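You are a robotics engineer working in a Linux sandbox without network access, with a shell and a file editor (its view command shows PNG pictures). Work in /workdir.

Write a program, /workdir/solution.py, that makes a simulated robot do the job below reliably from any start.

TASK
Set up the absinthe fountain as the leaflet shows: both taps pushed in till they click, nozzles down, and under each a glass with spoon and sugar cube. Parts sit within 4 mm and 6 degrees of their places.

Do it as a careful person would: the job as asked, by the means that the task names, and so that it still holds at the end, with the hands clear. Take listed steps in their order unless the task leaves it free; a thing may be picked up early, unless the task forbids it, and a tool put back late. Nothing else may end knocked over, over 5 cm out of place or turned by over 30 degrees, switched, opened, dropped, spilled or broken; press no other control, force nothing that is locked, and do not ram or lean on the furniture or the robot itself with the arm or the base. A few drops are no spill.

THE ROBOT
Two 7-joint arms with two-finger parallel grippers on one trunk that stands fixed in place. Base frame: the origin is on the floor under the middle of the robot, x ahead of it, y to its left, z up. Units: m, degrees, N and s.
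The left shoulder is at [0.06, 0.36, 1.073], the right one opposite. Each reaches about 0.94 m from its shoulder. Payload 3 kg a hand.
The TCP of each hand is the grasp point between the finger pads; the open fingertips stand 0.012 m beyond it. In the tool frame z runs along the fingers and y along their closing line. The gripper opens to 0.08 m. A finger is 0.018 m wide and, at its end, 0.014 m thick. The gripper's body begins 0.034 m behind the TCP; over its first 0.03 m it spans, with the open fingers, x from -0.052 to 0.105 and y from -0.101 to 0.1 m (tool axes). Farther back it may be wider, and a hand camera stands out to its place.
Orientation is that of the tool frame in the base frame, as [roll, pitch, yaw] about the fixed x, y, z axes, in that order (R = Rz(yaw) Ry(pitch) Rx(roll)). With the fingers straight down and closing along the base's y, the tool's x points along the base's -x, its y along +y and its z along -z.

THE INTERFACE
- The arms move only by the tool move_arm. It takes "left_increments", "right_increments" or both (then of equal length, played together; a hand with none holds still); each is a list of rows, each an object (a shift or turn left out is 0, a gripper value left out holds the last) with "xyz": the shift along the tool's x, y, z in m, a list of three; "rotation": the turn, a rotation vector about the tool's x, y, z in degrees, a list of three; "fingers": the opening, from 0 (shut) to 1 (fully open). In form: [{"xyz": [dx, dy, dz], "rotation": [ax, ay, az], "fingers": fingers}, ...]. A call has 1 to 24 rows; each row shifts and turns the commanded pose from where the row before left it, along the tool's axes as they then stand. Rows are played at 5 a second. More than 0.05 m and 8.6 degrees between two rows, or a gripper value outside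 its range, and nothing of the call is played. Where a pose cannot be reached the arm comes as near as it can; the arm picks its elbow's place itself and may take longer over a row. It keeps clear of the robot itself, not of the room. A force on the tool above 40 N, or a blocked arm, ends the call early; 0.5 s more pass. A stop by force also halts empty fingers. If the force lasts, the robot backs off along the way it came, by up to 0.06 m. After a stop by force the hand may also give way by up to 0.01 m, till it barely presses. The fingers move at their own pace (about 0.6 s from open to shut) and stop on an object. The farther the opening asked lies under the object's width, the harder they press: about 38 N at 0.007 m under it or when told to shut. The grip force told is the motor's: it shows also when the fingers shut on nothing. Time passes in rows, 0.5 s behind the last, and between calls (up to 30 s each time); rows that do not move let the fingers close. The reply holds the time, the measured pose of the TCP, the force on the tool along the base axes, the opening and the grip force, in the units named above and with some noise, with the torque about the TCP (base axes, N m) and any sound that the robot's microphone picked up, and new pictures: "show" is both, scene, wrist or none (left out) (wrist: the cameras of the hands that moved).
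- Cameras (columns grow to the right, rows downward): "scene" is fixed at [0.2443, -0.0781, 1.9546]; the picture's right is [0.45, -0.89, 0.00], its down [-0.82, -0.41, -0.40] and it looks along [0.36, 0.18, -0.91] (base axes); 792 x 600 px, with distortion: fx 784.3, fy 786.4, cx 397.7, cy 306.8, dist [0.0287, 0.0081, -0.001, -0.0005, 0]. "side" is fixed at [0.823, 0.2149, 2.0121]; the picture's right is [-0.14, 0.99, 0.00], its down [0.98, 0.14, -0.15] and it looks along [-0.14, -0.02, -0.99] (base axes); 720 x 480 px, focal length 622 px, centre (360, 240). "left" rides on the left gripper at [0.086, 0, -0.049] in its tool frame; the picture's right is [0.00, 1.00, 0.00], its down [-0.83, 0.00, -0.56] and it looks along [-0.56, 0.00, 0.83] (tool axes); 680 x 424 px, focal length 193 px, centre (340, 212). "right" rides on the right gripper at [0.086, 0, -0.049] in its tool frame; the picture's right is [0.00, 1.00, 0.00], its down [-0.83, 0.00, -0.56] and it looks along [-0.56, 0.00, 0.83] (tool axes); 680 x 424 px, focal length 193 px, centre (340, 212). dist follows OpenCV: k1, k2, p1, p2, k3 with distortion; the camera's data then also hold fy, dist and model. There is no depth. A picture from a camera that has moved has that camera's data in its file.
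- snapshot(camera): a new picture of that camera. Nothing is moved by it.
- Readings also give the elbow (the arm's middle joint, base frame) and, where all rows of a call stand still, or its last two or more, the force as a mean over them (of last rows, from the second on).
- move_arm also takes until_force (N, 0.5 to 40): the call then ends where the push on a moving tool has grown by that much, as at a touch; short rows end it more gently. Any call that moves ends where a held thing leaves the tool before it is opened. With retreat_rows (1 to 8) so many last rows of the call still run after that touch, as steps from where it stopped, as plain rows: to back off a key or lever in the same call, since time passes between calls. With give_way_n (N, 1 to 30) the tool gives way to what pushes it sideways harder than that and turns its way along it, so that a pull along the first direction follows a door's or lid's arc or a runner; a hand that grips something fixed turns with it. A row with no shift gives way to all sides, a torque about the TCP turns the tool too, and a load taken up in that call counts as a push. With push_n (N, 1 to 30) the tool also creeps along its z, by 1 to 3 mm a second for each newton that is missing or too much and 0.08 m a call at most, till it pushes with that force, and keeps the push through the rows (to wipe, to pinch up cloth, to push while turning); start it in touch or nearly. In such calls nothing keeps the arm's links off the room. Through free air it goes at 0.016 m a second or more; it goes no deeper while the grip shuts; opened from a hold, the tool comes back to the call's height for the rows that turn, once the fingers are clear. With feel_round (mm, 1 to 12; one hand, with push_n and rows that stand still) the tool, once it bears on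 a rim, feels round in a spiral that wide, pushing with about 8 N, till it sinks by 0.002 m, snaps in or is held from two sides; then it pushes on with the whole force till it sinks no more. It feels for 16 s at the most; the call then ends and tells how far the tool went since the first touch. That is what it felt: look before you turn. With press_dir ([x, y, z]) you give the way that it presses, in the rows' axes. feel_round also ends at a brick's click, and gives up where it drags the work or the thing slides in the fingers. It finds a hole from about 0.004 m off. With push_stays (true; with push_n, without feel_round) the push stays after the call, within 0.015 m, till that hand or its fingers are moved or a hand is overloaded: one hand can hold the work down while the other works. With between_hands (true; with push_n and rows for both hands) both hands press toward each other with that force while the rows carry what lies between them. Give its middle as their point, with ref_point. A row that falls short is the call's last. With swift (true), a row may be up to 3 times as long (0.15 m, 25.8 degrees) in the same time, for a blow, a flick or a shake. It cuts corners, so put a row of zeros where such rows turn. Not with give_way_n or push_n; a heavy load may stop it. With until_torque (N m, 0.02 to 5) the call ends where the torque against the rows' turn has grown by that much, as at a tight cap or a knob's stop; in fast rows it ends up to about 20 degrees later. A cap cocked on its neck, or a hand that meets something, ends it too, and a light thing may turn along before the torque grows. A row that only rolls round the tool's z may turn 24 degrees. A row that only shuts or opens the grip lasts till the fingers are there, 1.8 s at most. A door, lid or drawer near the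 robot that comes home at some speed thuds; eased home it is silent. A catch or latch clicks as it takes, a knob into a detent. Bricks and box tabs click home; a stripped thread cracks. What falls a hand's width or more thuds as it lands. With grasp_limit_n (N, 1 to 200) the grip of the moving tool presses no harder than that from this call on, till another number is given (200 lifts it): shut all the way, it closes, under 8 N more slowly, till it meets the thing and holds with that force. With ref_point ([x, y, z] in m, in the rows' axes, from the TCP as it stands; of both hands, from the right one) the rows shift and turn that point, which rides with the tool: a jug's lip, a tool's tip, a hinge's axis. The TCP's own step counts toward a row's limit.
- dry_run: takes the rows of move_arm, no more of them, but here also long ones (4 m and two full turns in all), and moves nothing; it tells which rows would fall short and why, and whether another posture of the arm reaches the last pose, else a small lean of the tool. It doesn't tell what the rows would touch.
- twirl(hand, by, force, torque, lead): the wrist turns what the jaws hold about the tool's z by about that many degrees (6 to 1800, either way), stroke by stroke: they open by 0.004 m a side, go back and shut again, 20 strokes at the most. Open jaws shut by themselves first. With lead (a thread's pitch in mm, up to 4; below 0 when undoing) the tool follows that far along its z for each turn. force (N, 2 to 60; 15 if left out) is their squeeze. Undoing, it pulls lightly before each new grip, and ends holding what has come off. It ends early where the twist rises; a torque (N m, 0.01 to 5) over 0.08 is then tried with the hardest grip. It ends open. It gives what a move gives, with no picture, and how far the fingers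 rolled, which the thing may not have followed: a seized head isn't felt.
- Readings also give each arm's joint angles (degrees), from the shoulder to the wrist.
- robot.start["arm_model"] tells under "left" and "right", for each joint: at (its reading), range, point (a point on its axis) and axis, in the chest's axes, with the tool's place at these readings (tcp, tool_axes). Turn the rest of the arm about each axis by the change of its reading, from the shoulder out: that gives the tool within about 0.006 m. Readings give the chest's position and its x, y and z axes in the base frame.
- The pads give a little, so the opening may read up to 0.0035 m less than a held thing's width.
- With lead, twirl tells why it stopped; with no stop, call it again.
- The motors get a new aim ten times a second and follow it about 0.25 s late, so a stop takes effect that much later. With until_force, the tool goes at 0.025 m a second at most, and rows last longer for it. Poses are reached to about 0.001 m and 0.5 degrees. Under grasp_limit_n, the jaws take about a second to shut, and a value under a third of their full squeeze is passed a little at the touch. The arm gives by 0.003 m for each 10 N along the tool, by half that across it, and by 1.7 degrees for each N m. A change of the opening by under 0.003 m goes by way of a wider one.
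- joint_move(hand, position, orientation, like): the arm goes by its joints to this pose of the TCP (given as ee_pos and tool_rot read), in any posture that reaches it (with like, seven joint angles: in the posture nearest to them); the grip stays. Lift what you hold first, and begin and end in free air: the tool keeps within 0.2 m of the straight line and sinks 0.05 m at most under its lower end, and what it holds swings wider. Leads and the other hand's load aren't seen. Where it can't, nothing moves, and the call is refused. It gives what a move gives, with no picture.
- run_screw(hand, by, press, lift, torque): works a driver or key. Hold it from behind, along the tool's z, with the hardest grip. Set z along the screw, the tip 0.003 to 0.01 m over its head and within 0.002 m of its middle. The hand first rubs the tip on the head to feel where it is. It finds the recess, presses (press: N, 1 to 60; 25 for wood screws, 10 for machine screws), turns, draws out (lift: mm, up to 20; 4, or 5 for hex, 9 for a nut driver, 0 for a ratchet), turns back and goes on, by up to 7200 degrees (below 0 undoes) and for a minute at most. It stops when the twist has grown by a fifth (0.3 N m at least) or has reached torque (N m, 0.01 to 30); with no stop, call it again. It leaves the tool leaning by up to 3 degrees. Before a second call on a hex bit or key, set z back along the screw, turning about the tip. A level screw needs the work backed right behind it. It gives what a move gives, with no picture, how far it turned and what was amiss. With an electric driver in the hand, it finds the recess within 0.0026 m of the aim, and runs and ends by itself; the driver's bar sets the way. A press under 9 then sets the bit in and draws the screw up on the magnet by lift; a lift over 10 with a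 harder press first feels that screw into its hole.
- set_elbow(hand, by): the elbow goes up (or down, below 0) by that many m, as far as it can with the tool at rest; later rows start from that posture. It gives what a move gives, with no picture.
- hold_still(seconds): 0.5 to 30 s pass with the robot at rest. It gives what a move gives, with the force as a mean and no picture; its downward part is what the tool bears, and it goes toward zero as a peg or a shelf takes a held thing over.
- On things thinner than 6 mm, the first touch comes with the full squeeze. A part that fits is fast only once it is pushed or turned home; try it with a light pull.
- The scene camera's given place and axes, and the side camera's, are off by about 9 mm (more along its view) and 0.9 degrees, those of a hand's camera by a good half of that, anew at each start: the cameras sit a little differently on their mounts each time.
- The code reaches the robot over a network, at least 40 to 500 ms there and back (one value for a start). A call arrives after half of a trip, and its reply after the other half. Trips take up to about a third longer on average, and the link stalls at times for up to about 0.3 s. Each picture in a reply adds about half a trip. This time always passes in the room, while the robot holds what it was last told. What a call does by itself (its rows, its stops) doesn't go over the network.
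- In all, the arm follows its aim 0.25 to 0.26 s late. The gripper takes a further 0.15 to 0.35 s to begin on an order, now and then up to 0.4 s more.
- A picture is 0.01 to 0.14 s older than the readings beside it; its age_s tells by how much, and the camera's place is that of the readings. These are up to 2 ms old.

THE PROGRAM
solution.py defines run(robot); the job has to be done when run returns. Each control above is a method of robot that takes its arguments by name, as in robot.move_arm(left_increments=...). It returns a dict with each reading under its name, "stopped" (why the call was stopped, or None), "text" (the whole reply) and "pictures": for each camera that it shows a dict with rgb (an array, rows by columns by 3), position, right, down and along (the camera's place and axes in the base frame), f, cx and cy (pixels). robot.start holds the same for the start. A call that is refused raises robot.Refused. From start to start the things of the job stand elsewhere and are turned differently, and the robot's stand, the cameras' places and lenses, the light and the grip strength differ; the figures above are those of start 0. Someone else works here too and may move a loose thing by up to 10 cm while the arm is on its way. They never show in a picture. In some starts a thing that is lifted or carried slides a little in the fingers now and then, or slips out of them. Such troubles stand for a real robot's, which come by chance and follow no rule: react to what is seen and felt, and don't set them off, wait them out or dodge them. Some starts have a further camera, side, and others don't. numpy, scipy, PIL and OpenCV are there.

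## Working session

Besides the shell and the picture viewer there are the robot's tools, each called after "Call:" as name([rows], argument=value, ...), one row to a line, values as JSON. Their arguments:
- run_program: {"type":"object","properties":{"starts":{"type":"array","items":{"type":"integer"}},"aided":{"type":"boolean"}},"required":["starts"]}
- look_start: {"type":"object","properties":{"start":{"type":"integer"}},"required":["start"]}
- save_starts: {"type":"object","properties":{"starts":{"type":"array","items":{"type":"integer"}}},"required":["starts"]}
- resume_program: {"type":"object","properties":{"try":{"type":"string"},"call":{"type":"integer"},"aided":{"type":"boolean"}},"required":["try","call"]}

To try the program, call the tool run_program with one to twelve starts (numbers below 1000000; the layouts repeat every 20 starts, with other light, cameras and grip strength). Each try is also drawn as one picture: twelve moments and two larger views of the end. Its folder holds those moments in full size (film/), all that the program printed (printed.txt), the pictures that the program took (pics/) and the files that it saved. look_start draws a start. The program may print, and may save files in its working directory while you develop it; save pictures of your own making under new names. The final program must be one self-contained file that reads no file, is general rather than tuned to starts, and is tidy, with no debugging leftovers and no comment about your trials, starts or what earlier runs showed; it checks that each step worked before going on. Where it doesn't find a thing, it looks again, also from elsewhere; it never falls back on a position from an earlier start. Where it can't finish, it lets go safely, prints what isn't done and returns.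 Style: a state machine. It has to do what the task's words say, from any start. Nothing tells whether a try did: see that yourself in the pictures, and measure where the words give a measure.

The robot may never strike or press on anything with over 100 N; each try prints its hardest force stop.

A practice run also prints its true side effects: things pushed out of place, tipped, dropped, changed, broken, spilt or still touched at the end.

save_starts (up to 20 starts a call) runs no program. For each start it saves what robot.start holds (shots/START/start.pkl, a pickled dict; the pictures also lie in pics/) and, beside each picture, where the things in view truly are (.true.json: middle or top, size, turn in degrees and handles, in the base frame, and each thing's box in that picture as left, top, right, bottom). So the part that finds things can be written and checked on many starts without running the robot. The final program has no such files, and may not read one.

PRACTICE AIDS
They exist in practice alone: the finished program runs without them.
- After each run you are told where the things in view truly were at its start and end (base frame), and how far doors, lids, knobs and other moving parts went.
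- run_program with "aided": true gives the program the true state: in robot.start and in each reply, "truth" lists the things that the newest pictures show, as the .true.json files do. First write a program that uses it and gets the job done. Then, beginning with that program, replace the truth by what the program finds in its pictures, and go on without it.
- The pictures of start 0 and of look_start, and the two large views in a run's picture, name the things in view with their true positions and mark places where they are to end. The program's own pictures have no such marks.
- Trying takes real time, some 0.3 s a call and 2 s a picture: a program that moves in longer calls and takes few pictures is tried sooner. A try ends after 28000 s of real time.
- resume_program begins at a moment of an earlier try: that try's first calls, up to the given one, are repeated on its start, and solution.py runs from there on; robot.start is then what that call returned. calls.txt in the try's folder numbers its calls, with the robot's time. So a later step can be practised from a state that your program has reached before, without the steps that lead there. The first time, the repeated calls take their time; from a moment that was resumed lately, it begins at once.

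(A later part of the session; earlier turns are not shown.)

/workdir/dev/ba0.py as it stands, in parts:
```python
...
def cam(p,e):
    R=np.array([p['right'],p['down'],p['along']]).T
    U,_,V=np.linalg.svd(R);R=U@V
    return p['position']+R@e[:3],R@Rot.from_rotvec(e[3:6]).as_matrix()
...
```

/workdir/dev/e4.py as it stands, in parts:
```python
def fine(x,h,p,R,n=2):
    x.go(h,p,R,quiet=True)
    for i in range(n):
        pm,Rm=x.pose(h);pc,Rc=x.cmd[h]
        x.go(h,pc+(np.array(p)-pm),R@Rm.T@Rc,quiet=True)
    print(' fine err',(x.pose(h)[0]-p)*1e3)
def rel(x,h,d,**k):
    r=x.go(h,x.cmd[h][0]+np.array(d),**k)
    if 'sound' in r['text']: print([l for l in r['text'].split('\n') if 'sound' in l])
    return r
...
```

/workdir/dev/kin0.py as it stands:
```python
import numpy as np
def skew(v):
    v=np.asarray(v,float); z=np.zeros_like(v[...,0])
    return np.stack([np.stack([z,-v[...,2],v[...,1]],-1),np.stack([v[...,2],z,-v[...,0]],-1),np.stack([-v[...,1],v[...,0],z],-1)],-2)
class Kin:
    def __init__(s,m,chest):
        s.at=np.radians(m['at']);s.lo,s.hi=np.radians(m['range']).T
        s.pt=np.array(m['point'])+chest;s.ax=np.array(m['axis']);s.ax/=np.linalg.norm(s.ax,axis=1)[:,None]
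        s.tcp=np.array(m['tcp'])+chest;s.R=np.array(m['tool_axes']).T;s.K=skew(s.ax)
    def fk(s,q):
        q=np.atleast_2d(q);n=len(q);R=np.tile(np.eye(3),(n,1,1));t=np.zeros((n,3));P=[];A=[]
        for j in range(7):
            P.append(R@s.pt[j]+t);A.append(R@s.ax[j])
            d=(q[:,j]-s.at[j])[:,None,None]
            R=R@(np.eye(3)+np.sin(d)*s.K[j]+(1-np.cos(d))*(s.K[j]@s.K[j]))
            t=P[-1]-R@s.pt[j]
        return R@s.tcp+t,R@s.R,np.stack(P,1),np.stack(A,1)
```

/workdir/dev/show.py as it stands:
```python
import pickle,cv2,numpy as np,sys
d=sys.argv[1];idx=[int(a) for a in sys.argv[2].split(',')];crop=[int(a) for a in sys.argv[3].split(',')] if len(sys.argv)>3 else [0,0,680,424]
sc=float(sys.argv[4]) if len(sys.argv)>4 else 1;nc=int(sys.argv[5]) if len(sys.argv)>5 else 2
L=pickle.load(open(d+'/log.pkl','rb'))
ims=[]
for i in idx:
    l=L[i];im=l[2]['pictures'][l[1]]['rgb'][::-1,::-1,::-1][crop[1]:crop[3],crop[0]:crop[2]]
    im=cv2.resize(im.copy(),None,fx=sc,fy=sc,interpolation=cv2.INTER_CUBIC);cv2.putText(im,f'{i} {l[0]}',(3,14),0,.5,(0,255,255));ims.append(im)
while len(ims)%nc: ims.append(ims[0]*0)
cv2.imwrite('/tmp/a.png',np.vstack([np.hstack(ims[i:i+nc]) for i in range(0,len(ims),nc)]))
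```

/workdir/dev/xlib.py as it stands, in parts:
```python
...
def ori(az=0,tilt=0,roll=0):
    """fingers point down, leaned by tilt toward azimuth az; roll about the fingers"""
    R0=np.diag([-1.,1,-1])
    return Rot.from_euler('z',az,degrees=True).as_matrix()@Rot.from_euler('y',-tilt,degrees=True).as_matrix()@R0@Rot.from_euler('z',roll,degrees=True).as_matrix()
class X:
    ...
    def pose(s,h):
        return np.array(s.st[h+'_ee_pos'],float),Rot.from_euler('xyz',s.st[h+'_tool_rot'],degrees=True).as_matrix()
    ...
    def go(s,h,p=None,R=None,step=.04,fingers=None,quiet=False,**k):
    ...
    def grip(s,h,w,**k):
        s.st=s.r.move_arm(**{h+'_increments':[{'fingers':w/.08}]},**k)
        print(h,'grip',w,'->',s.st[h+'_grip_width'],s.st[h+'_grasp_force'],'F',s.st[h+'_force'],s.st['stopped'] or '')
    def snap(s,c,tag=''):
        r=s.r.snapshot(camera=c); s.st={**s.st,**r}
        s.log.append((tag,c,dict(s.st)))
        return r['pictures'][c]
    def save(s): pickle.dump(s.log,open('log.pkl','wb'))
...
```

View /tmp/a.png

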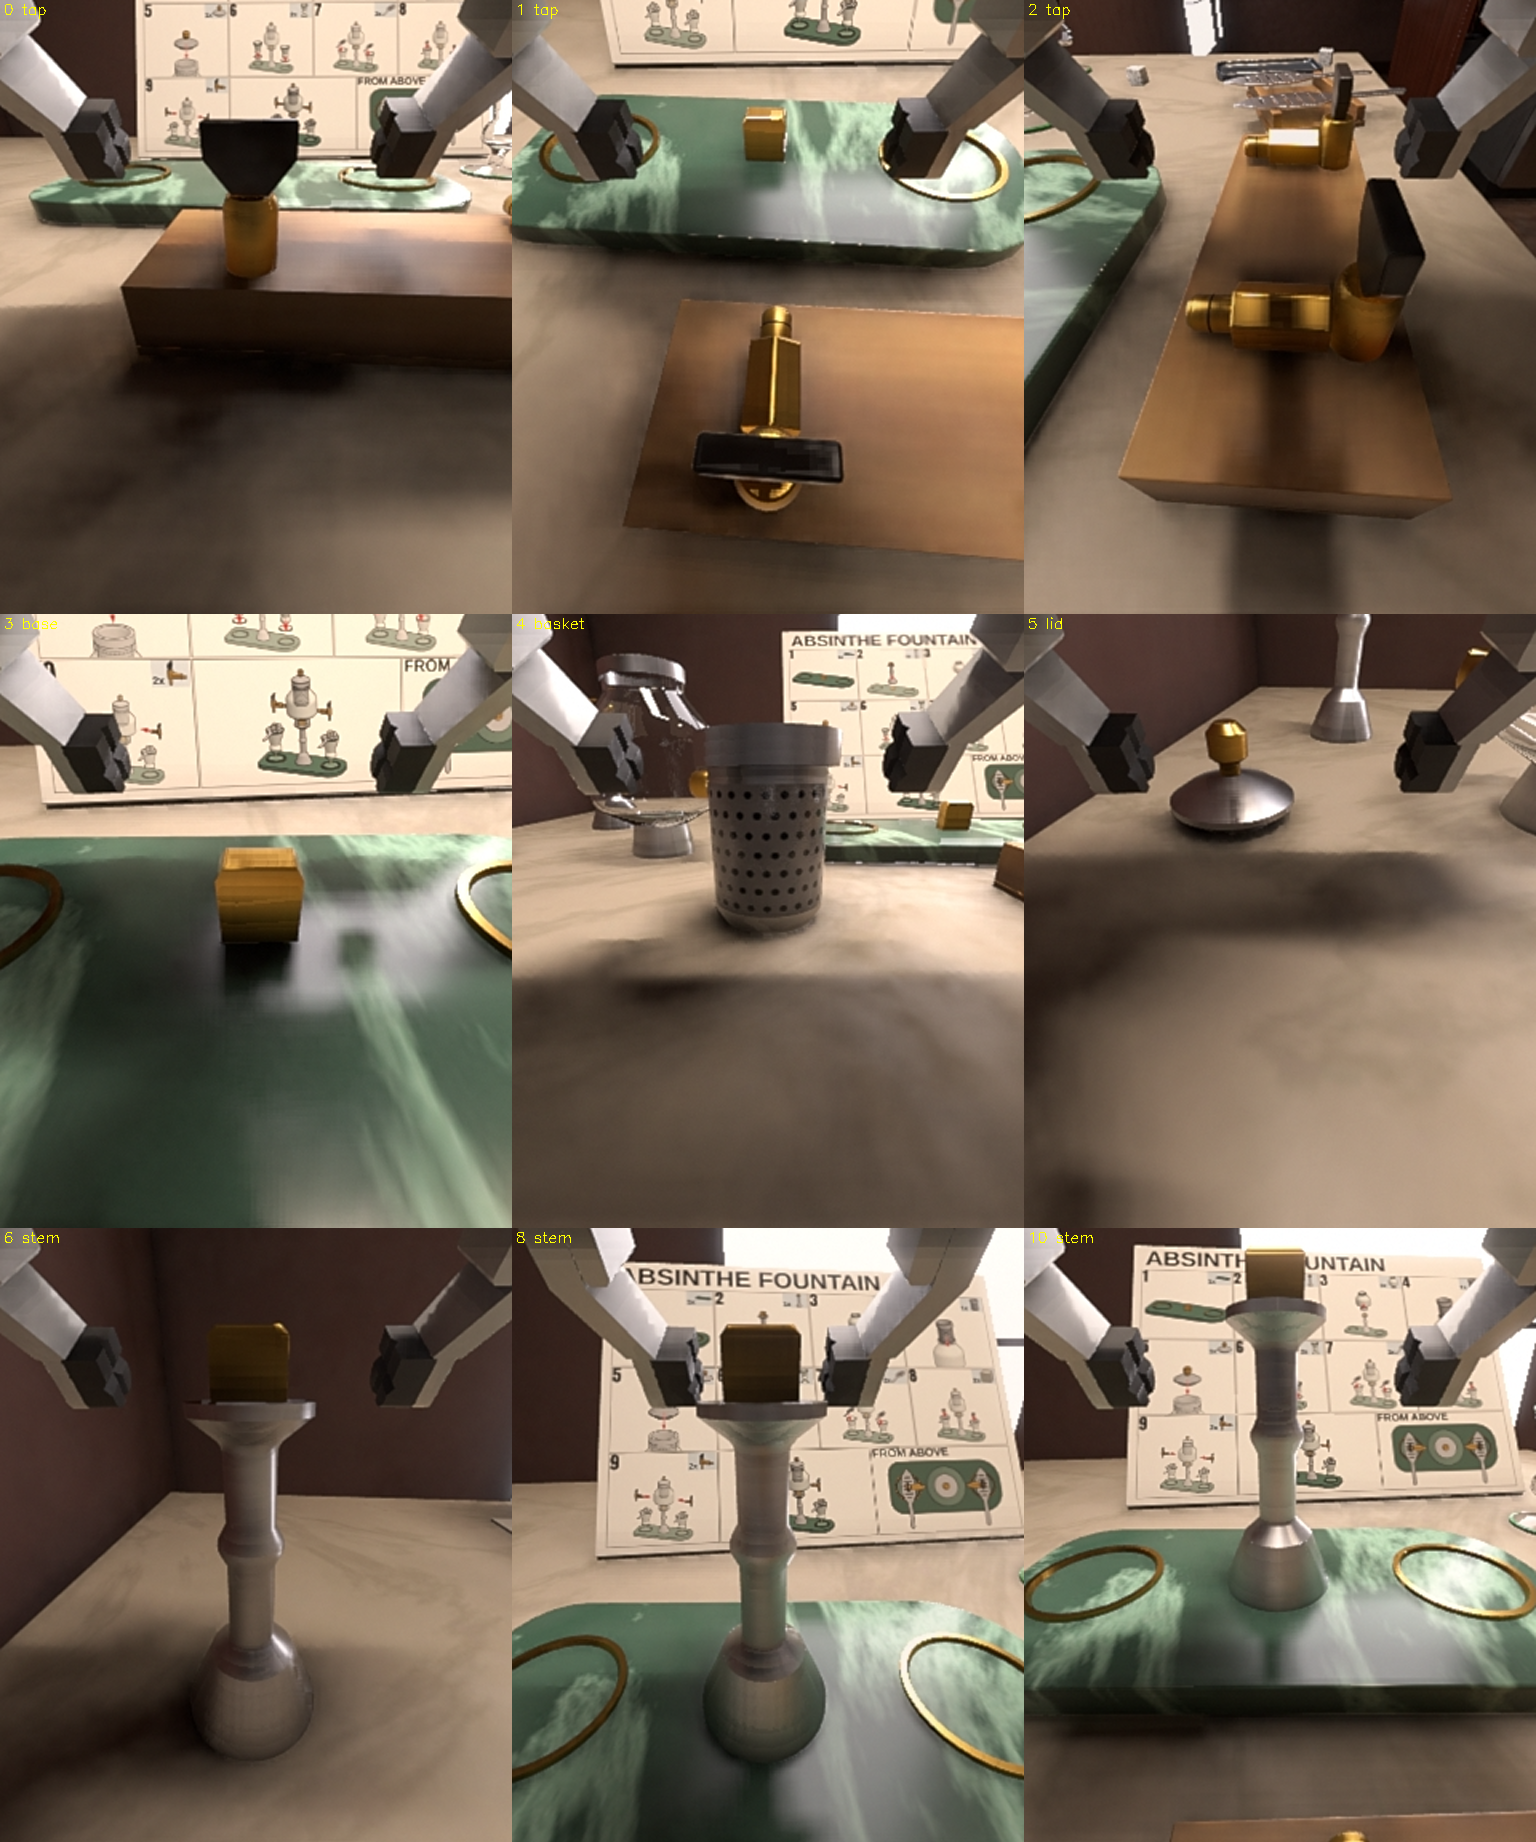

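```bash
cd /workdir; tail -1 runs/006_start0/calls.txt; sed -n '1,/^def run/p' dev/e4.py | head -n -1 >> dev/xlib.py; cat > dev/e5.py <<'E'
def run(robot):
    x=X(robot);h='left'
    def pp(name,P,Ra,Q,Rb,zl,lim=200):
        P=np.array(P);Q=np.array(Q)
        x.go(h,[P[0]-.04,P[1],1.1],Ra,quiet=True)
        x.go(h,P+[0,0,.06],Ra,quiet=True);x.snap(h,name)
        fine(x,h,P,Ra,1);x.snap(h,name)
        x.grip(h,0,grasp_limit_n=lim)
        x.go(h,[P[0],P[1],zl],Ra,quiet=True);print(robot.hold_still(seconds=1)['left_force']);x.snap(h,name)
        x.go(h,[Q[0],Q[1],zl],Rb,quiet=True)
        fine(x,h,Q,Rb);x.snap(h,name)
        rel(x,h,[0,0,-.1],until_force=6);print(x.pose(h)[0]);x.snap(h,name)
        x.grip(h,.08)
        rel(x,h,[0,0,.03],quiet=True)
        rel(x,h,[-.06,0,0],quiet=True);x.snap(h,name)
    pp('globe',[.755,.482,.869],ori(-26,15),[.762,.231,1.04],ori(5,15),1.06)
    R=ori(-5,45)
    x.go(h,[.66,.24,1.03],R,quiet=True)
    x.go(h,[.70,.237,.96],R,quiet=True);x.snap(h,'gside')
    x.go(h,[.66,.30,.98],ori(-40,45),quiet=True)
    x.go(h,[.77,.34,.98],ori(-95,45),quiet=True)
    x.go(h,[.769,.315,.955],ori(-95,45));x.snap(h,'socket')
    x.go(h,[.77,.34,1.1],ori(-95,45),quiet=True)
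    x.go(h,[.66,.36,1.1],ori(0,0),quiet=True)
    pp('basket',[.625,.391,.817],ori(0,15),[.762,.231,1.10],ori(0,15),1.11)
    pp('lid',[.735,.641,.779],ori(60,20),[.762,.231,1.085],ori(0,20),1.11)
    x.go(h,[.64,.24,1.09],R,quiet=True)
    x.go(h,[.70,.237,1.03],R,quiet=True);x.snap(h,'gside')
    x.go(h,[.60,.30,1.1],ori(0,0),quiet=True)
    x.save()
E
cat dev/xlib.py dev/e5.py > solution.py
```

```text
72 104.2 s move_arm
```

Call:
resume_program(try="runs/006_start0", call=72)

```text
start 0: the program ran to its end; ended at 205 s after 76 calls; force stops 1, the hardest at 40 N; side effects: none; picture: runs/007_start0/film.png
truly, at the start (base frame, m): fountain base middle [0.762, 0.231, 0.76], turned -95.0 degrees; fountain stem middle [0.896, 0.593, 0.812], turned 95.0 degrees; fountain globe middle [0.755, 0.482, 0.807], turned -126.0 degrees; ice basket middle [0.625, 0.391, 0.778], turned -50.0 degrees; fountain lid middle [0.735, 0.641, 0.761], turned -140.0 degrees; absinthe glass middle [0.84, -0.005, 0.789], turned 127.0 degrees; absinthe spoon middle [0.592, -0.004, 0.758], turned -166.0 degrees; sugar cube middle [0.786, -0.123, 0.748], turned -98.0 degrees; absinthe glass middle [0.891, -0.174, 0.789], turned 45.0 degrees; absinthe spoon middle [0.608, -0.068, 0.758], turned -166.0 degrees; sugar cube middle [0.569, -0.207, 0.748], turned -106.0 degrees; fountain tap middle [0.626, 0.228, 0.776], turned -93.0 degrees; fountain tap middle [0.62, 0.128, 0.776], turned -93.0 degrees; tap block middle [0.623, 0.178, 0.753], turned -93.0 degrees
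truly, at the end (base frame, m): fountain base middle [0.762, 0.231, 0.76], turned -95.0 degrees; fountain stem middle [0.762, 0.231, 0.828], turned 85.0 degrees; fountain globe middle [0.763, 0.231, 0.948], turned -95.0 degrees; ice basket middle [0.873, 0.153, 0.778], turned 100.0 degrees; fountain lid middle [0.521, 0.28, 0.761], turned 163.0 degrees; absinthe glass middle [0.84, -0.005, 0.789], turned 127.0 degrees; absinthe spoon middle [0.592, -0.004, 0.758], turned -166.0 degrees; sugar cube middle [0.786, -0.123, 0.748], turned -98.0 degrees; absinthe glass middle [0.891, -0.174, 0.789], turned 45.0 degrees; absinthe spoon middle [0.608, -0.068, 0.758], turned -166.0 degrees; sugar cube middle [0.569, -0.207, 0.748], turned -106.0 degrees; fountain tap middle [0.626, 0.228, 0.776], turned -93.0 degrees; fountain tap middle [0.62, 0.128, 0.776], turned -93.0 degrees; tap block middle [0.623, 0.178, 0.753], turned -93.0 degrees; sugar dish middle [0.642, -0.165, 0.744], turned 9.0 degrees
 fine err [0.4 0.3 0.7]
left grip 0 -> 0.0575 37.8 F [-0.9, 0.4, 2.0] 
[0.2, -0.2, -3.7]
 fine err [0.  0.1 0. ]
left go [0.7604 0.2307 0.9386] err [ 1.1 -0.1 73.7] ang 0.35 q [-29.8, 35.2, 49.8, 95.1, -39.9, 51.6, 38.9] F [0.6, 0.0, -1.5] w 0.0575 t 124.5 stopped in row 2 (left hand): the force on the tool changed by as much as was asked; the commanded pose now lies on the row's line, as far along as the tool got
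[0.7615 0.2306 1.0123]
left grip 0.08 -> 0.0797 0.1 F [0.0, -0.6, 0.8] 
left go [0.769 0.315 0.955] err [-73.8 -25.8  -1. ] ang 46.06 q [-37.7, 45.1, 41.1, 88.4, -158.9, -31.4, 102.7] F [-0.3, 1.0, 0.3] w 0.0797 t 138.1 
 fine err [ 0.8 -0.2  0.2]
left grip 0 -> 0.0535 38.4 F [0.0, 0.1, -0.4] 
[0.2, -0.1, -1.2]
 fine err [ 0.3 -0.9  0.2]
left go [0.763  0.2295 1.0005] err [-0.6  0.7 87. ] ang 0.50 q [-15.5, 24.0, 31.6, 91.4, -19.2, 54.1, 21.8] F [1.0, 0.3, 1.1] w 0.0534 t 165.5 stopped in row 1 (left hand): the force on the tool changed by as much as was asked; the commanded pose now lies on the row's line, as far along as the tool got
[0.7624 0.2302 1.0875]
left grip 0.08 -> 0.0798 0.0 F [0.2, -0.5, 0.5] 
 fine err [0.3 0.6 0.3]
left grip 0 -> 0.0171 37.8 F [-0.3, -0.4, 0.3] 
[0.0, -0.3, -0.5]
 fine err [-0.3  0.1  0.4]
left go [0.7644 0.2321 0.9763] err [-2.7  1.2 59. ] ang 0.25 q [-16.8, 25.0, 31.4, 99.4, -25.2, 42.0, 26.2] F [-3.8, 0.9, 0.6] w 0.017 t 194.4 stopped in row 2 (left hand): the force on the tool changed by as much as was asked; the commanded pose now lies on the row's line, as far along as the tool got
[0.7617 0.2333 1.0353]
left grip 0.08 -> 0.0796 0.0 F [0.1, -0.7, 0.3]
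```

```bash
cd /workdir; python3 dev/show.py runs/007_start0 1,3,5,6,9,10,11,12,13,15,17,20 180,40,500,424 1.2 4; grep -n -i "force\|stop" runs/007_start0/calls.txt | head
```

```text
(no output)
```

View /tmp/a.png

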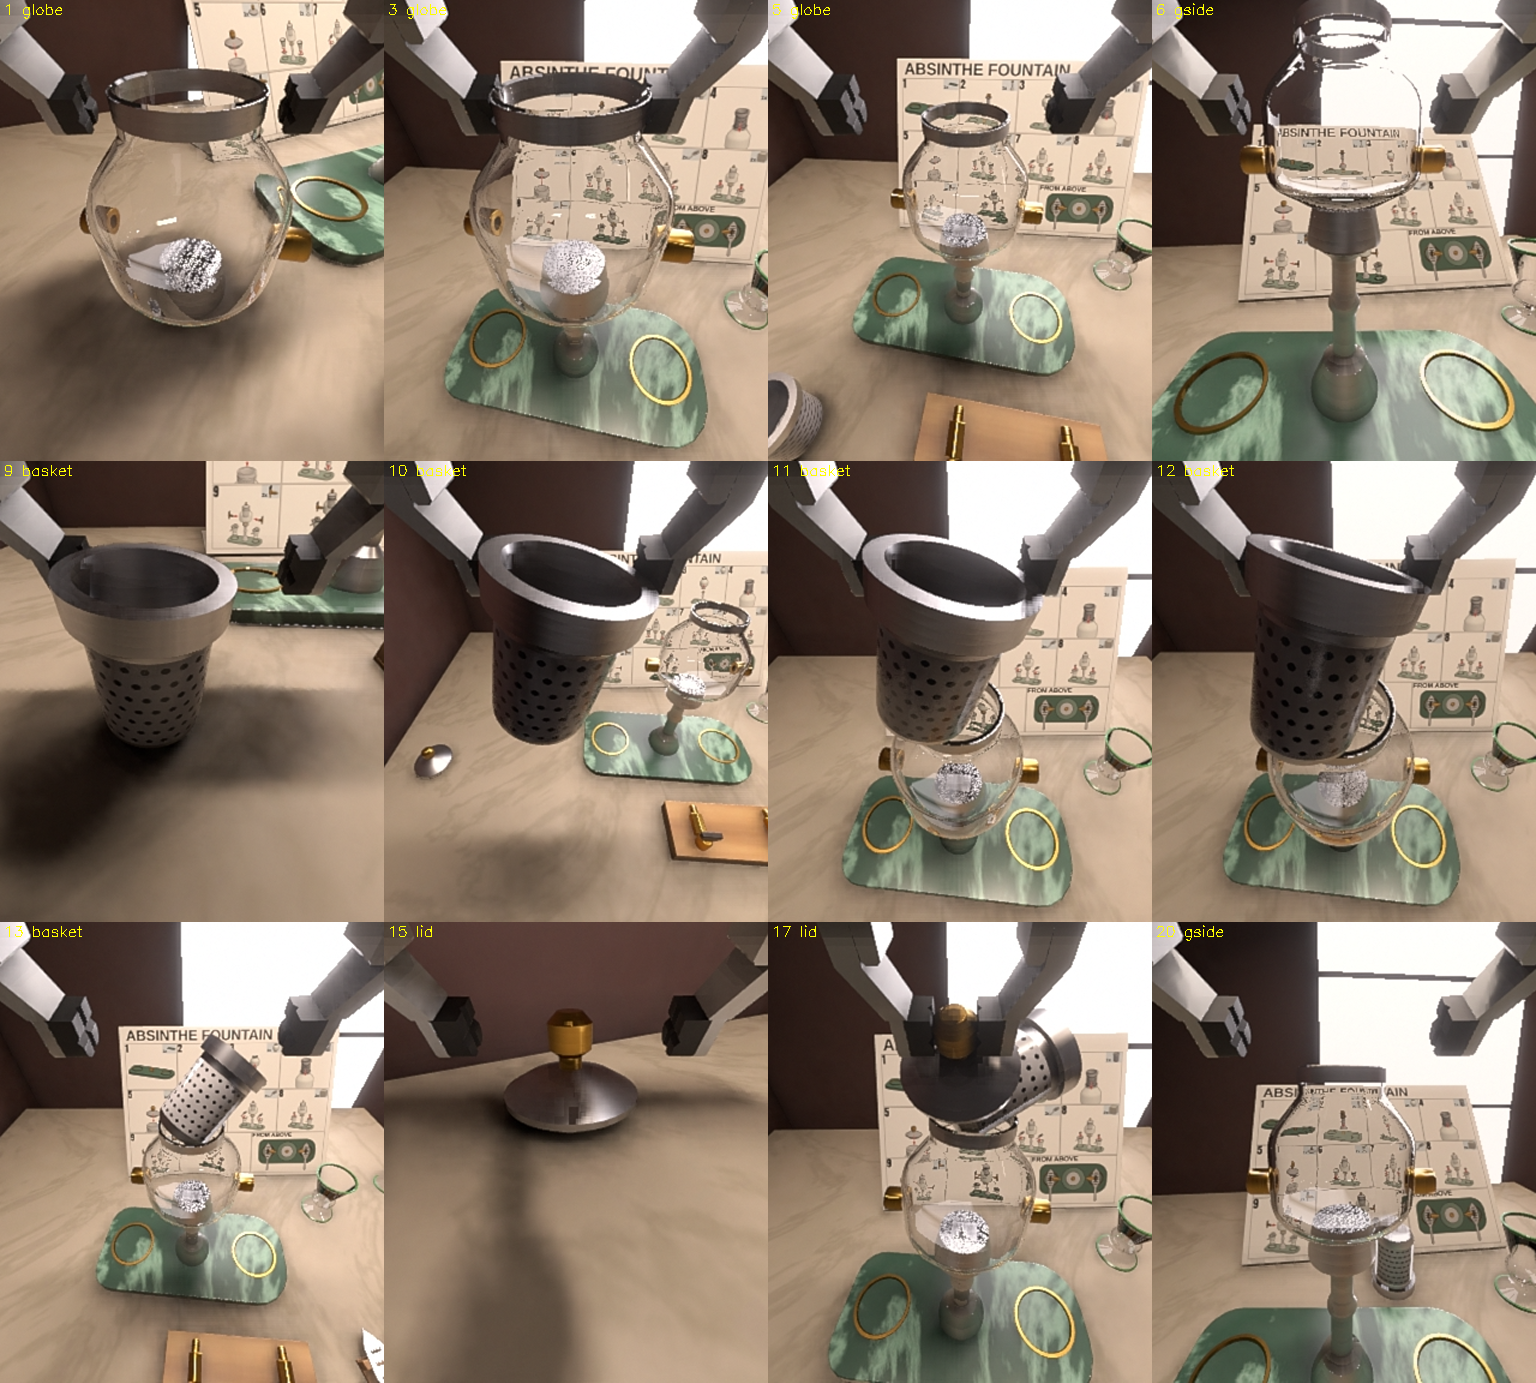

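```bash
cd /workdir; python3 -c "
import pickle
for d in ('006','007'):
  L=pickle.load(open(f'runs/{d}_start0/log.pkl','rb'))
  for i,(tag,h,r) in enumerate(L):
    print(d,i,tag,r['t'],r['left_ee_pos'],[(t['centre'],t.get('tilt')) for t in r.get('truth',[]) if t['name']=='ice basket'])
" | cut -c1-120 | head -24; grep -i -n "stop\|force" runs/007_start0/printed.txt | cut -c1-80
```

```text
006 0 tap 44.6 [0.6251, 0.2291, 0.8011] []
006 1 tap 48.3 [0.6898, 0.2309, 0.8114] []
006 2 tap 54.9 [0.6304, 0.1816, 0.8003] []
006 3 base 61.8 [0.79, 0.231, 0.8012] []
006 4 basket 68.1 [0.5891, 0.3923, 0.8101] []
006 5 lid 75.0 [0.6901, 0.6116, 0.7873] []
006 6 stem 82.4 [0.8955, 0.5925, 0.8764] []
006 7 stem 94.9 [0.762, 0.2321, 0.9247] []
006 8 stem 97.7 [0.7627, 0.2308, 0.8927] []
006 9 stem 101.0 [0.7303, 0.2349, 0.8997] []
006 10 stem 102.5 [0.7198, 0.2348, 0.8597] []
007 0 globe 107.2 [0.7551, 0.4821, 0.9289] []
007 1 globe 109.7 [0.7554, 0.4823, 0.8697] []
007 2 globe 113.9 [0.7546, 0.4832, 1.0607] []
007 3 globe 121.8 [0.762, 0.2311, 1.04] []
007 4 globe 124.5 [0.7615, 0.2306, 1.0123] []
007 5 globe 128.8 [0.7011, 0.2312, 1.0426] []
007 6 gside 132.9 [0.7005, 0.237, 0.9591] []
007 7 socket 138.1 [0.6952, 0.2892, 0.954] []
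007 8 basket 146.5 [0.7519, 0.2411, 0.783] []
007 9 basket 149.9 [0.6258, 0.3908, 0.8172] []
007 10 basket 155.0 [0.6248, 0.3929, 1.1097] []
007 11 basket 163.3 [0.7623, 0.2301, 1.1002] []
007 12 basket 165.5 [0.7624, 0.2302, 1.0875] []
5:left go [0.7604 0.2307 0.9386] err [ 1.1 -0.1 73.7] ang 0.35 q [-29.8, 35.2, 4
13:left go [0.763  0.2295 1.0005] err [-0.6  0.7 87. ] ang 0.50 q [-15.5, 24.0, 
20:left go [0.7644 0.2321 0.9763] err [-2.7  1.2 59. ] ang 0.25 q [-16.8, 25.0, 
```

View /workdir/runs/007_start0/film.png

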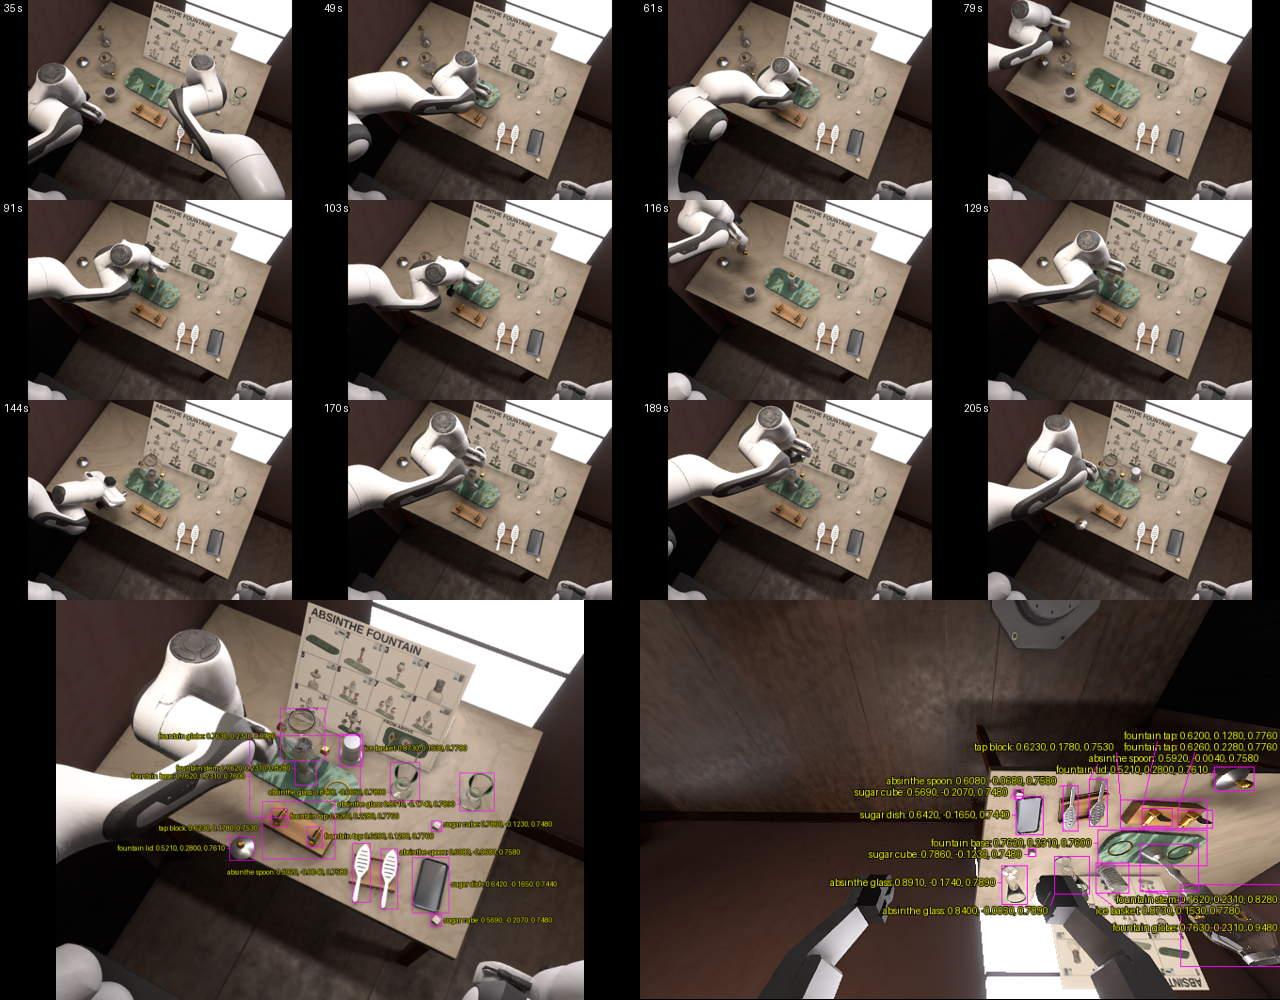

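```bash
cd /workdir; cat > dev/iktest.py <<'E'
import sys;sys.path.insert(0,'dev')
from kin0 import *
from xlib import ori
import pickle
from scipy.spatial.transform import Rotation as Rot
np.set_printoptions(precision=1,suppress=True,linewidth=200)
s=pickle.load(open(f'shots/0/start.pkl','rb'))
k=Kin(s['arm_model']['left'],np.array(s['chest position']))
def follow(q,p1,R1,W=np.ones(7),gain=0,q0=None):
    p0,R0,_,_=k.fk(q);p0=p0[0];R0=R0[0];rv=Rot.from_matrix(R0.T@R1).as_rotvec()
    n=int(max(1,np.ceil(np.linalg.norm(p1-p0)/.04),np.ceil(np.degrees(np.linalg.norm(rv))/8)))*2
    for i in range(1,n+1):
        pt=p0+(p1-p0)*i/n;Rt=R0@Rot.from_rotvec(rv*i/n).as_matrix()
        for it in range(3):
            p,R,P,A=k.fk(q);J=np.vstack([np.cross(A[0],p[0]-P[0]).T,A[0].T])
            e=np.r_[pt-p[0],Rot.from_matrix(Rt@R[0].T).as_rotvec()]
            Ji=(W[:,None]*J.T)@np.linalg.inv((J*W)@J.T+1e-5*np.eye(6))
            q=q+Ji@e
            if gain: q=q+(np.eye(7)-Ji@J)@(gain*(q0-q))
    return q
seq=[([.55,.30,1.05],0,0,[-1.3,-7.8,8.1,130.6,1.3,57.2,6.0]),([.62,.33,1.0],-40,15,[-2.0,2.6,3.5,130.0,15.7,36.6,-50.4]),([.72,.25,.98],0,25,[15.5,18.1,-6.1,117.5,-6.9,20.1,15.9]),([.68,.28,1.02],45,15,[25.6,12.4,-16.6,113.6,-12.3,46.1,62.5]),([.70,.15,1.0],80,0,[29.1,26.1,-12.8,93.6,6.3,61.0,94.6]),([.66,.15,1.0],-20,-10,[17.6,24.6,2.0,93.3,-1.2,72.0,-0.3]),([.42,.33,1.08],0,0,[9.0,-34.1,-3.9,150.1,-2.3,64.0,6.5])]
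q=np.radians(s['left_joint angles'])
for p,az,t,qq in seq:
    r=follow(q,np.array(p),ori(az,t));print(np.degrees(r)-qq);q=np.radians(qq)
print()
seq=[([.896,.593,.877],5,35,None),([.8962,.5913,1.0342],5,35,[-42.7,57.7,46.2,61.2,-42.1,40.5,4.9]),([.762,.231,1.03],-5,35,[-33.0,27.2,45.6,108.6,-52.5,23.0,42.3]),([.762,.231,.893],-5,35,[-21.2,39.8,30.0,104.7,-75.1,14.2,61.8])]
q=np.radians([-46.2,57.0,42.4,73.7,-45.4,29.2,9.8])
for p,az,t,qq in seq:
    r=follow(q,np.array(p),ori(az,t))
    if qq: print(np.degrees(r)-qq);q=np.radians(qq)
    else: q=r
import json
L=pickle.load(open('runs/006_start0/log.pkl','rb'))+pickle.load(open('runs/007_start0/log.pkl','rb'))
for tag,h,r in L[:22]: print(tag,np.array(r['left_ee_pos'])*100,np.array(r['left_joint angles']),np.array(r['left_elbow'])*100)
E
python3 dev/iktest.py
```

```text
[-0.2 -0.1  0.2  0.3  0.1 -0.2 -0.1]
[-0.  -0.2  0.1  0.3 -0.3 -0.2  0.4]
[-0.2 -0.2  0.1  0.3 -0.1 -0.2  0.1]
[ 0.3  0.1 -0.3 -0.1  0.4  0.3 -0.3]
[ 0.2 -0.1 -0.3  0.2  0.2 -0.1 -0.3]
[ 0.4  0.  -0.4 -0.1  0.4  0.1  0.1]
[ 0.5 -0.  -0.4 -0.1 -0.4  0.1  0.6]

[ 0.3  0.1 -0.6  0.1  0.5 -0.7 -0.2]
[-1.3  0.9  1.6 -0.2 -1.3  0.6  0.5]
[ 1.5 -0.8 -1.9  0.3 -0.  -0.9  1.1]
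tap [62.5 22.9 80.1] [ 26.   32.4 -19.4 129.1 -48.1  -7.   60.6] [ 28.2  28.1 129.6]
tap [69.  23.1 81.1] [ -5.9  39.1  18.4 105.2 -19.1  38.5  23.9] [ 31.9  36.3 126.8]
tap [63.  18.2 80. ] [-19.7  39.4  34.5 117.3 -23.3  29.1 -61.7] [ 31.3  40.1 127.2]
base [79.  23.1 80.1] [  2.8  48.6   7.1  94.2 -20.1  18.1  19.7] [ 35.2  33.4 122. ]
basket [58.9 39.2 81. ] [  5.4  30.9 -12.9 145.3 -15.7 -32.1  12.6] [ 29.3  35.5 130.3]
lid [69.  61.2 78.7] [-56.   50.4  34.  103.4 -50.5  25.1  19.2] [ 26.   57.1 122.1]
stem [89.5 59.2 87.6] [-39.1  69.4  37.9  60.8 -45.2  27.1   6.9] [ 34.   52.1 112.3]
stem [76.2 23.2 92.5] [-23.7  36.3  33.  106.7 -69.2  15.6  56.5] [ 30.2  41.7 128.4]
stem [76.3 23.1 89.3] [-21.2  39.8  30.  104.7 -75.1  14.2  61.8] [ 31.6  41.4 126.8]
stem [73.  23.5 90. ] [-20.7  33.9  27.6 111.3 -80.   11.2  69.3] [ 29.4  40.5 129.4]
stem [72.  23.5 86. ] [-16.8  37.1  22.7 109.7 -92.1   9.2  81.7] [ 30.7  40.3 128. ]
globe [75.5 48.2 92.9] [-57.1  46.8  54.4  98.  -39.   44.5 -15.8] [ 26.   54.5 125.4]
globe [75.5 48.2 87. ] [-54.3  51.9  50.   97.6 -43.5  39.8 -14. ] [ 27.3  55.4 122.5]
globe [ 75.5  48.3 106.1] [-61.8  39.2  64.   92.3 -31.6  57.8 -19.1] [ 23.2  52.4 129.5]
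globe [ 76.2  23.1 104. ] [-31.   34.1  52.   93.3 -38.3  54.8  37.4] [ 28.3  41.9 130.6]
globe [ 76.1  23.1 101.2] [-29.8  35.2  49.8  95.1 -39.9  51.6  38.9] [ 28.8  41.8 130. ]
globe [ 70.1  23.1 104.3] [-40.3  22.6  57.6 108.9 -32.6  47.8  37.7] [ 23.1  41.1 134.9]
gside [70.  23.7 95.9] [ -29.2   24.9   35.6  116.4 -108.     9.5   96.9] [ 25.4  41.5 133.1]
socket [69.5 28.9 95.4] [ -37.7   45.1   41.1   88.4 -158.9  -31.4  102.7] [ 30.6  48.2 125.4]
basket [75.2 24.1 78.3] [-15.3  57.2  18.3 107.4 -33.5 -28.2   4.6] [ 36.8  41.7 117.9]
basket [62.6 39.1 81.7] [-17.6  26.5  11.  132.  -23.1   7.6  14.2] [ 26.8  40.9 131.9]
basket [ 62.5  39.3 111. ] [-28.7  -6.4  24.5 124.    5.3  46.9  -7.6] [ 10.9  34.6 139.1]
```

```bash
cd /workdir; cat > dev/rect.py <<'E'
import sys;sys.path.insert(0,'/workdir/dev')
import pickle,cv2,numpy as np
from ba0 import cam
E={'left':np.r_[np.array([-1.83,1.8,-1.33])/1e3,np.radians([-0.24,0.13,0.15])],'right':np.r_[np.array([-3.89,-8.38,-0.45])/1e3,np.radians([-0.06,0.28,-0.44])]}
def load(run,i):
    l=pickle.load(open(f'/workdir/runs/{run}_start0/log.pkl','rb'))[i];p=l[2]['pictures'][l[1]]
    return p,cam(p,E[l[1]])
def rect(run,i,o,ur,vr,res=.0002,U=None,V=(0,0,1),grid=10):
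    p,(c,R)=load(run,i);o=np.array(o,float);V=np.array(V,float)
    if U is None:
        d=o-c;U=np.array([d[1],-d[0],0]);U/=np.linalg.norm(U)
    U=np.array(U,float)
    u=np.arange(ur[0],ur[1],res*1e3);v=np.arange(vr[1],vr[0],-res*1e3)
    P=o+u[None,:,None]*U*1e-3+v[:,None,None]*V*1e-3
    X=(P-c)@R;uv=(X[...,:2]/X[...,2:]*p['f']+[339.5,211.5]).astype(np.float32)
    im=cv2.remap(p['rgb'][...,::-1].copy(),uv[...,0],uv[...,1],cv2.INTER_CUBIC)
    im=(255*(im/255.)**.7).astype(np.uint8);ov=im.copy()
    for a in range(-300,300,grid):
        x=int(round((a-ur[0])/res/1e3));cv2.line(ov,(x,0),(x,9999),(255,255,0),1)
        y=int(round((vr[1]-a)/res/1e3));cv2.line(ov,(0,y),(9999,y),(255,255,0),1)
    im=cv2.addWeighted(im,.75,ov,.25,0)
    for a in range(-300,300,grid):
        x=int(round((a-ur[0])/res/1e3));y=int(round((vr[1]-a)/res/1e3))
        cv2.putText(im,str(a),(x+1,im.shape[0]-3),0,.35,(0,255,255));cv2.putText(im,str(a),(1,y-2),0,.35,(0,255,255))
    return im
def cat(ims,f='/tmp/a.png'):
    H=max(i.shape[0] for i in ims);cv2.imwrite(f,np.hstack([np.pad(i,((0,H-i.shape[0]),(0,4),(0,0))) for i in ims]))
E
python3 - <<'E'
import sys;sys.path.insert(0,'dev')
from rect import *
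cat([rect('006',10,[.762,.231,.756],(-35,35),(-12,152)),rect('007',6,[.7625,.231,.880],(-72,72),(-12,152)),rect('006',4,[.625,.391,.74],(-36,36),(-12,90))])
E
```

```text
(no output)
```

View /tmp/a.png

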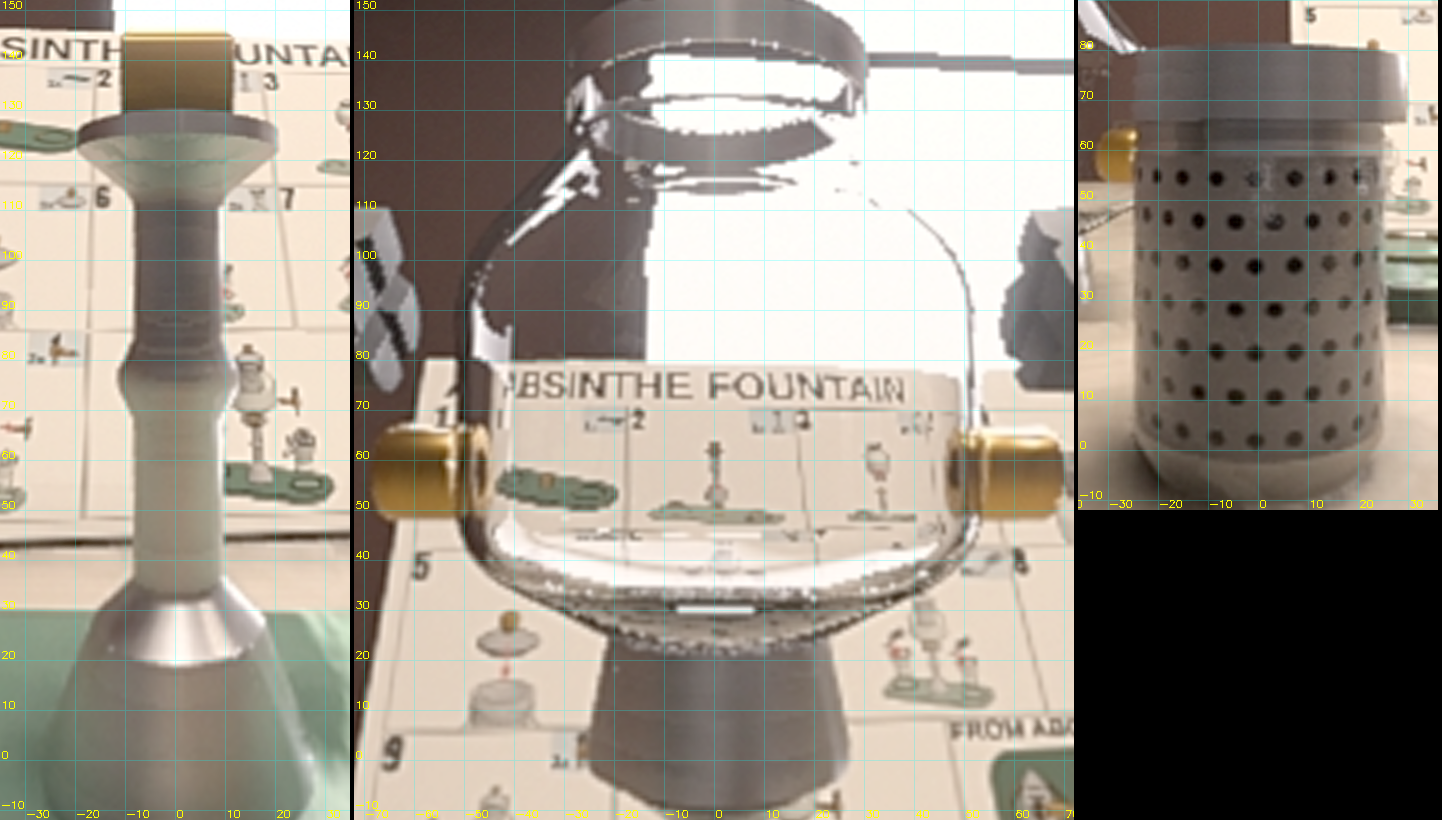

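```bash
cd /workdir; python3 - <<'E'
import sys;sys.path.insert(0,'dev')
from rect import *
a=np.radians(-3);U=[np.cos(a),np.sin(a),0];V=[-np.sin(a),np.cos(a),0]
cat([rect('006',2,[.626,.228,.74],(-32,32),(15,75),.00012,U=U,grid=5),rect('006',1,[.626,.228,.777],(-18,18),(-35,35),.00012,U=-np.array(V),V=U,grid=5),rect('006',0,[.6075,.229,.74],(-18,18),(15,75),.00012,grid=5),rect('006',5,[.735,.641,.74],(-33,33),(-12,50),.00015,grid=5)],'/tmp/b.png')
a=np.radians(-5);U=[np.cos(a),np.sin(a),0];V=[-np.sin(a),np.cos(a),0]
L=pickle.load(open('runs/003_start0/log.pkl','rb'))
cat([rect('003',7,[.84,-.005,.74],(-40,40),(-20,125),.00025),rect('003',4,[.84,-.005,.74],(-40,40),(-20,125),.00025),rect('007',17,[.762,.231,.756],(-10,155),(-72,72),.00025,U=-np.array(V),V=U),rect('006',3,[.762,.231,.756],(-20,20),(-10,35),.00015,grid=5)],'/tmp/c.png')
b,c=cv2.imread('/tmp/b.png'),cv2.imread('/tmp/c.png');W=max(b.shape[1],c.shape[1])
cv2.imwrite('/tmp/a.png',np.vstack([np.pad(i,((0,0),(0,W-i.shape[1]),(0,0))) for i in (b,c)]))
E
```

```text
(no output)
```

View /tmp/a.png

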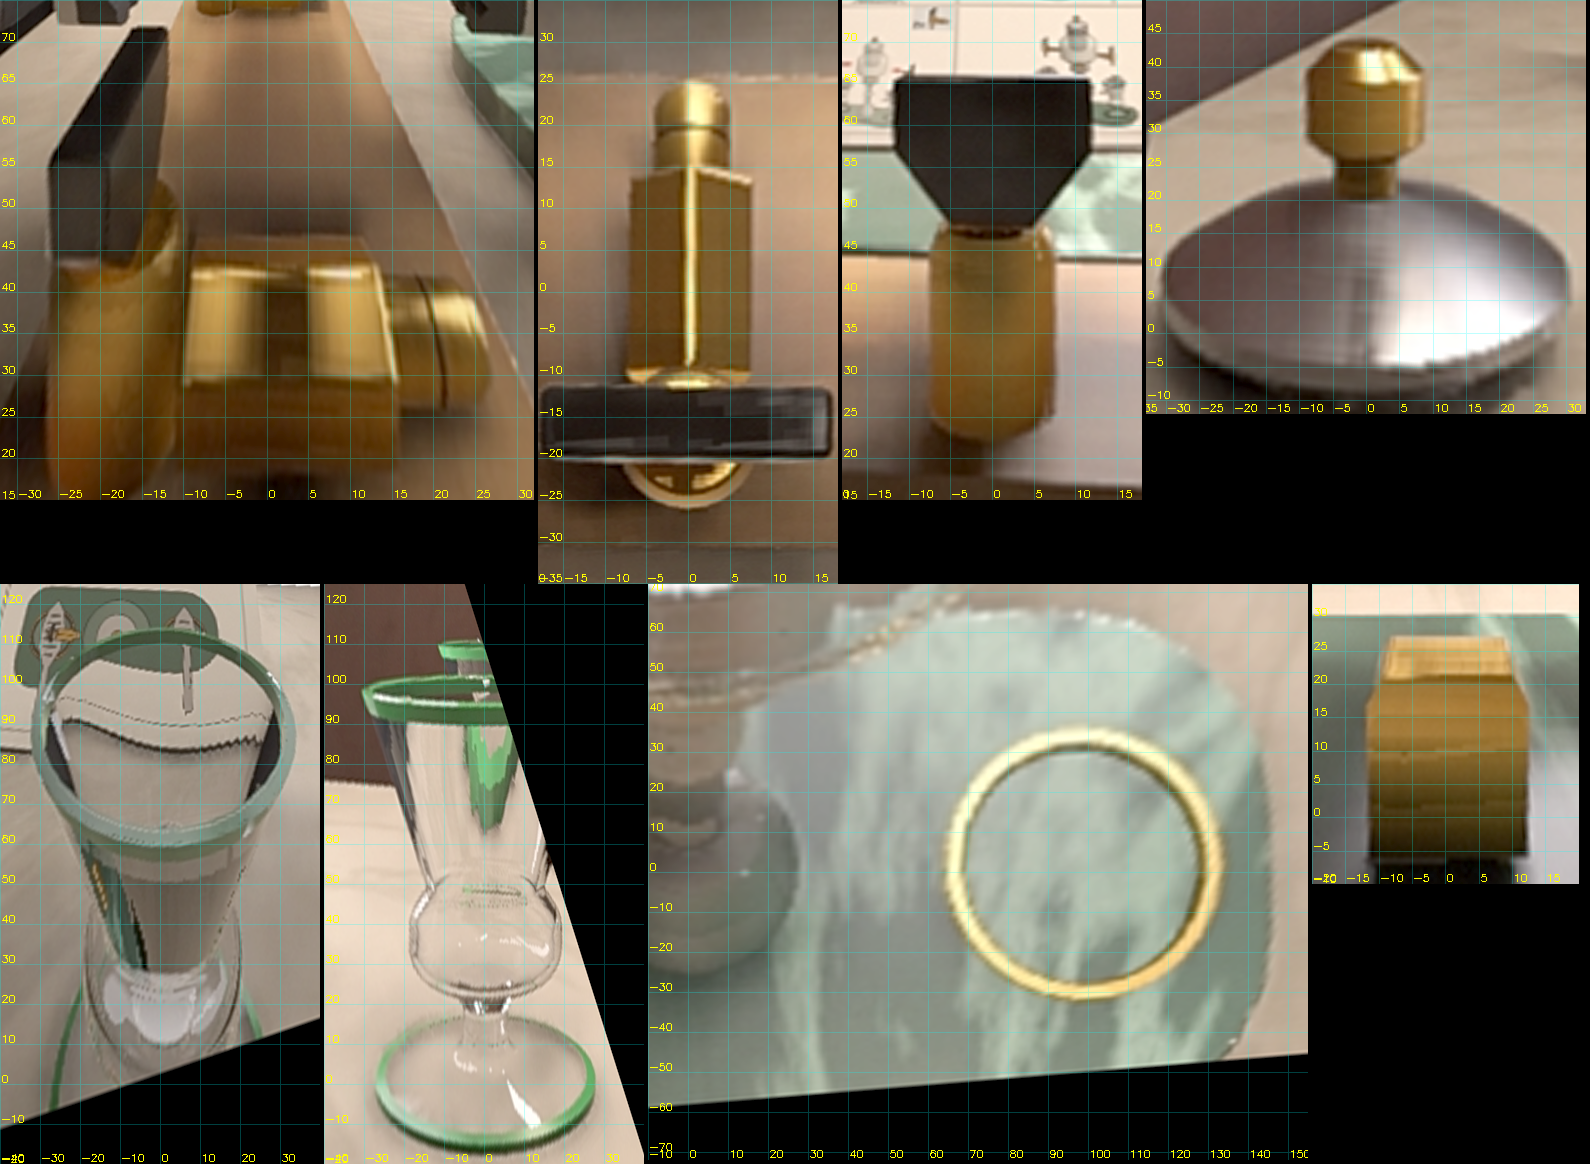

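```bash
cd /workdir; python3 - <<'E'
import sys;sys.path.insert(0,'dev')
from rect import *
a=np.radians(14);U=np.array([np.cos(a),np.sin(a),0]);V=np.array([-np.sin(a),np.cos(a),0])
o=np.array([.592,-.004,.759])+U*.030
b=rect('004',11,o,(-115,55),(-100,35),.00022,U=U,V=V)
c=rect('004',5,o,(-115,55),(-100,35),.00022,U=U,V=V)
cat([b,c])
E
```

```text
(no output)
```

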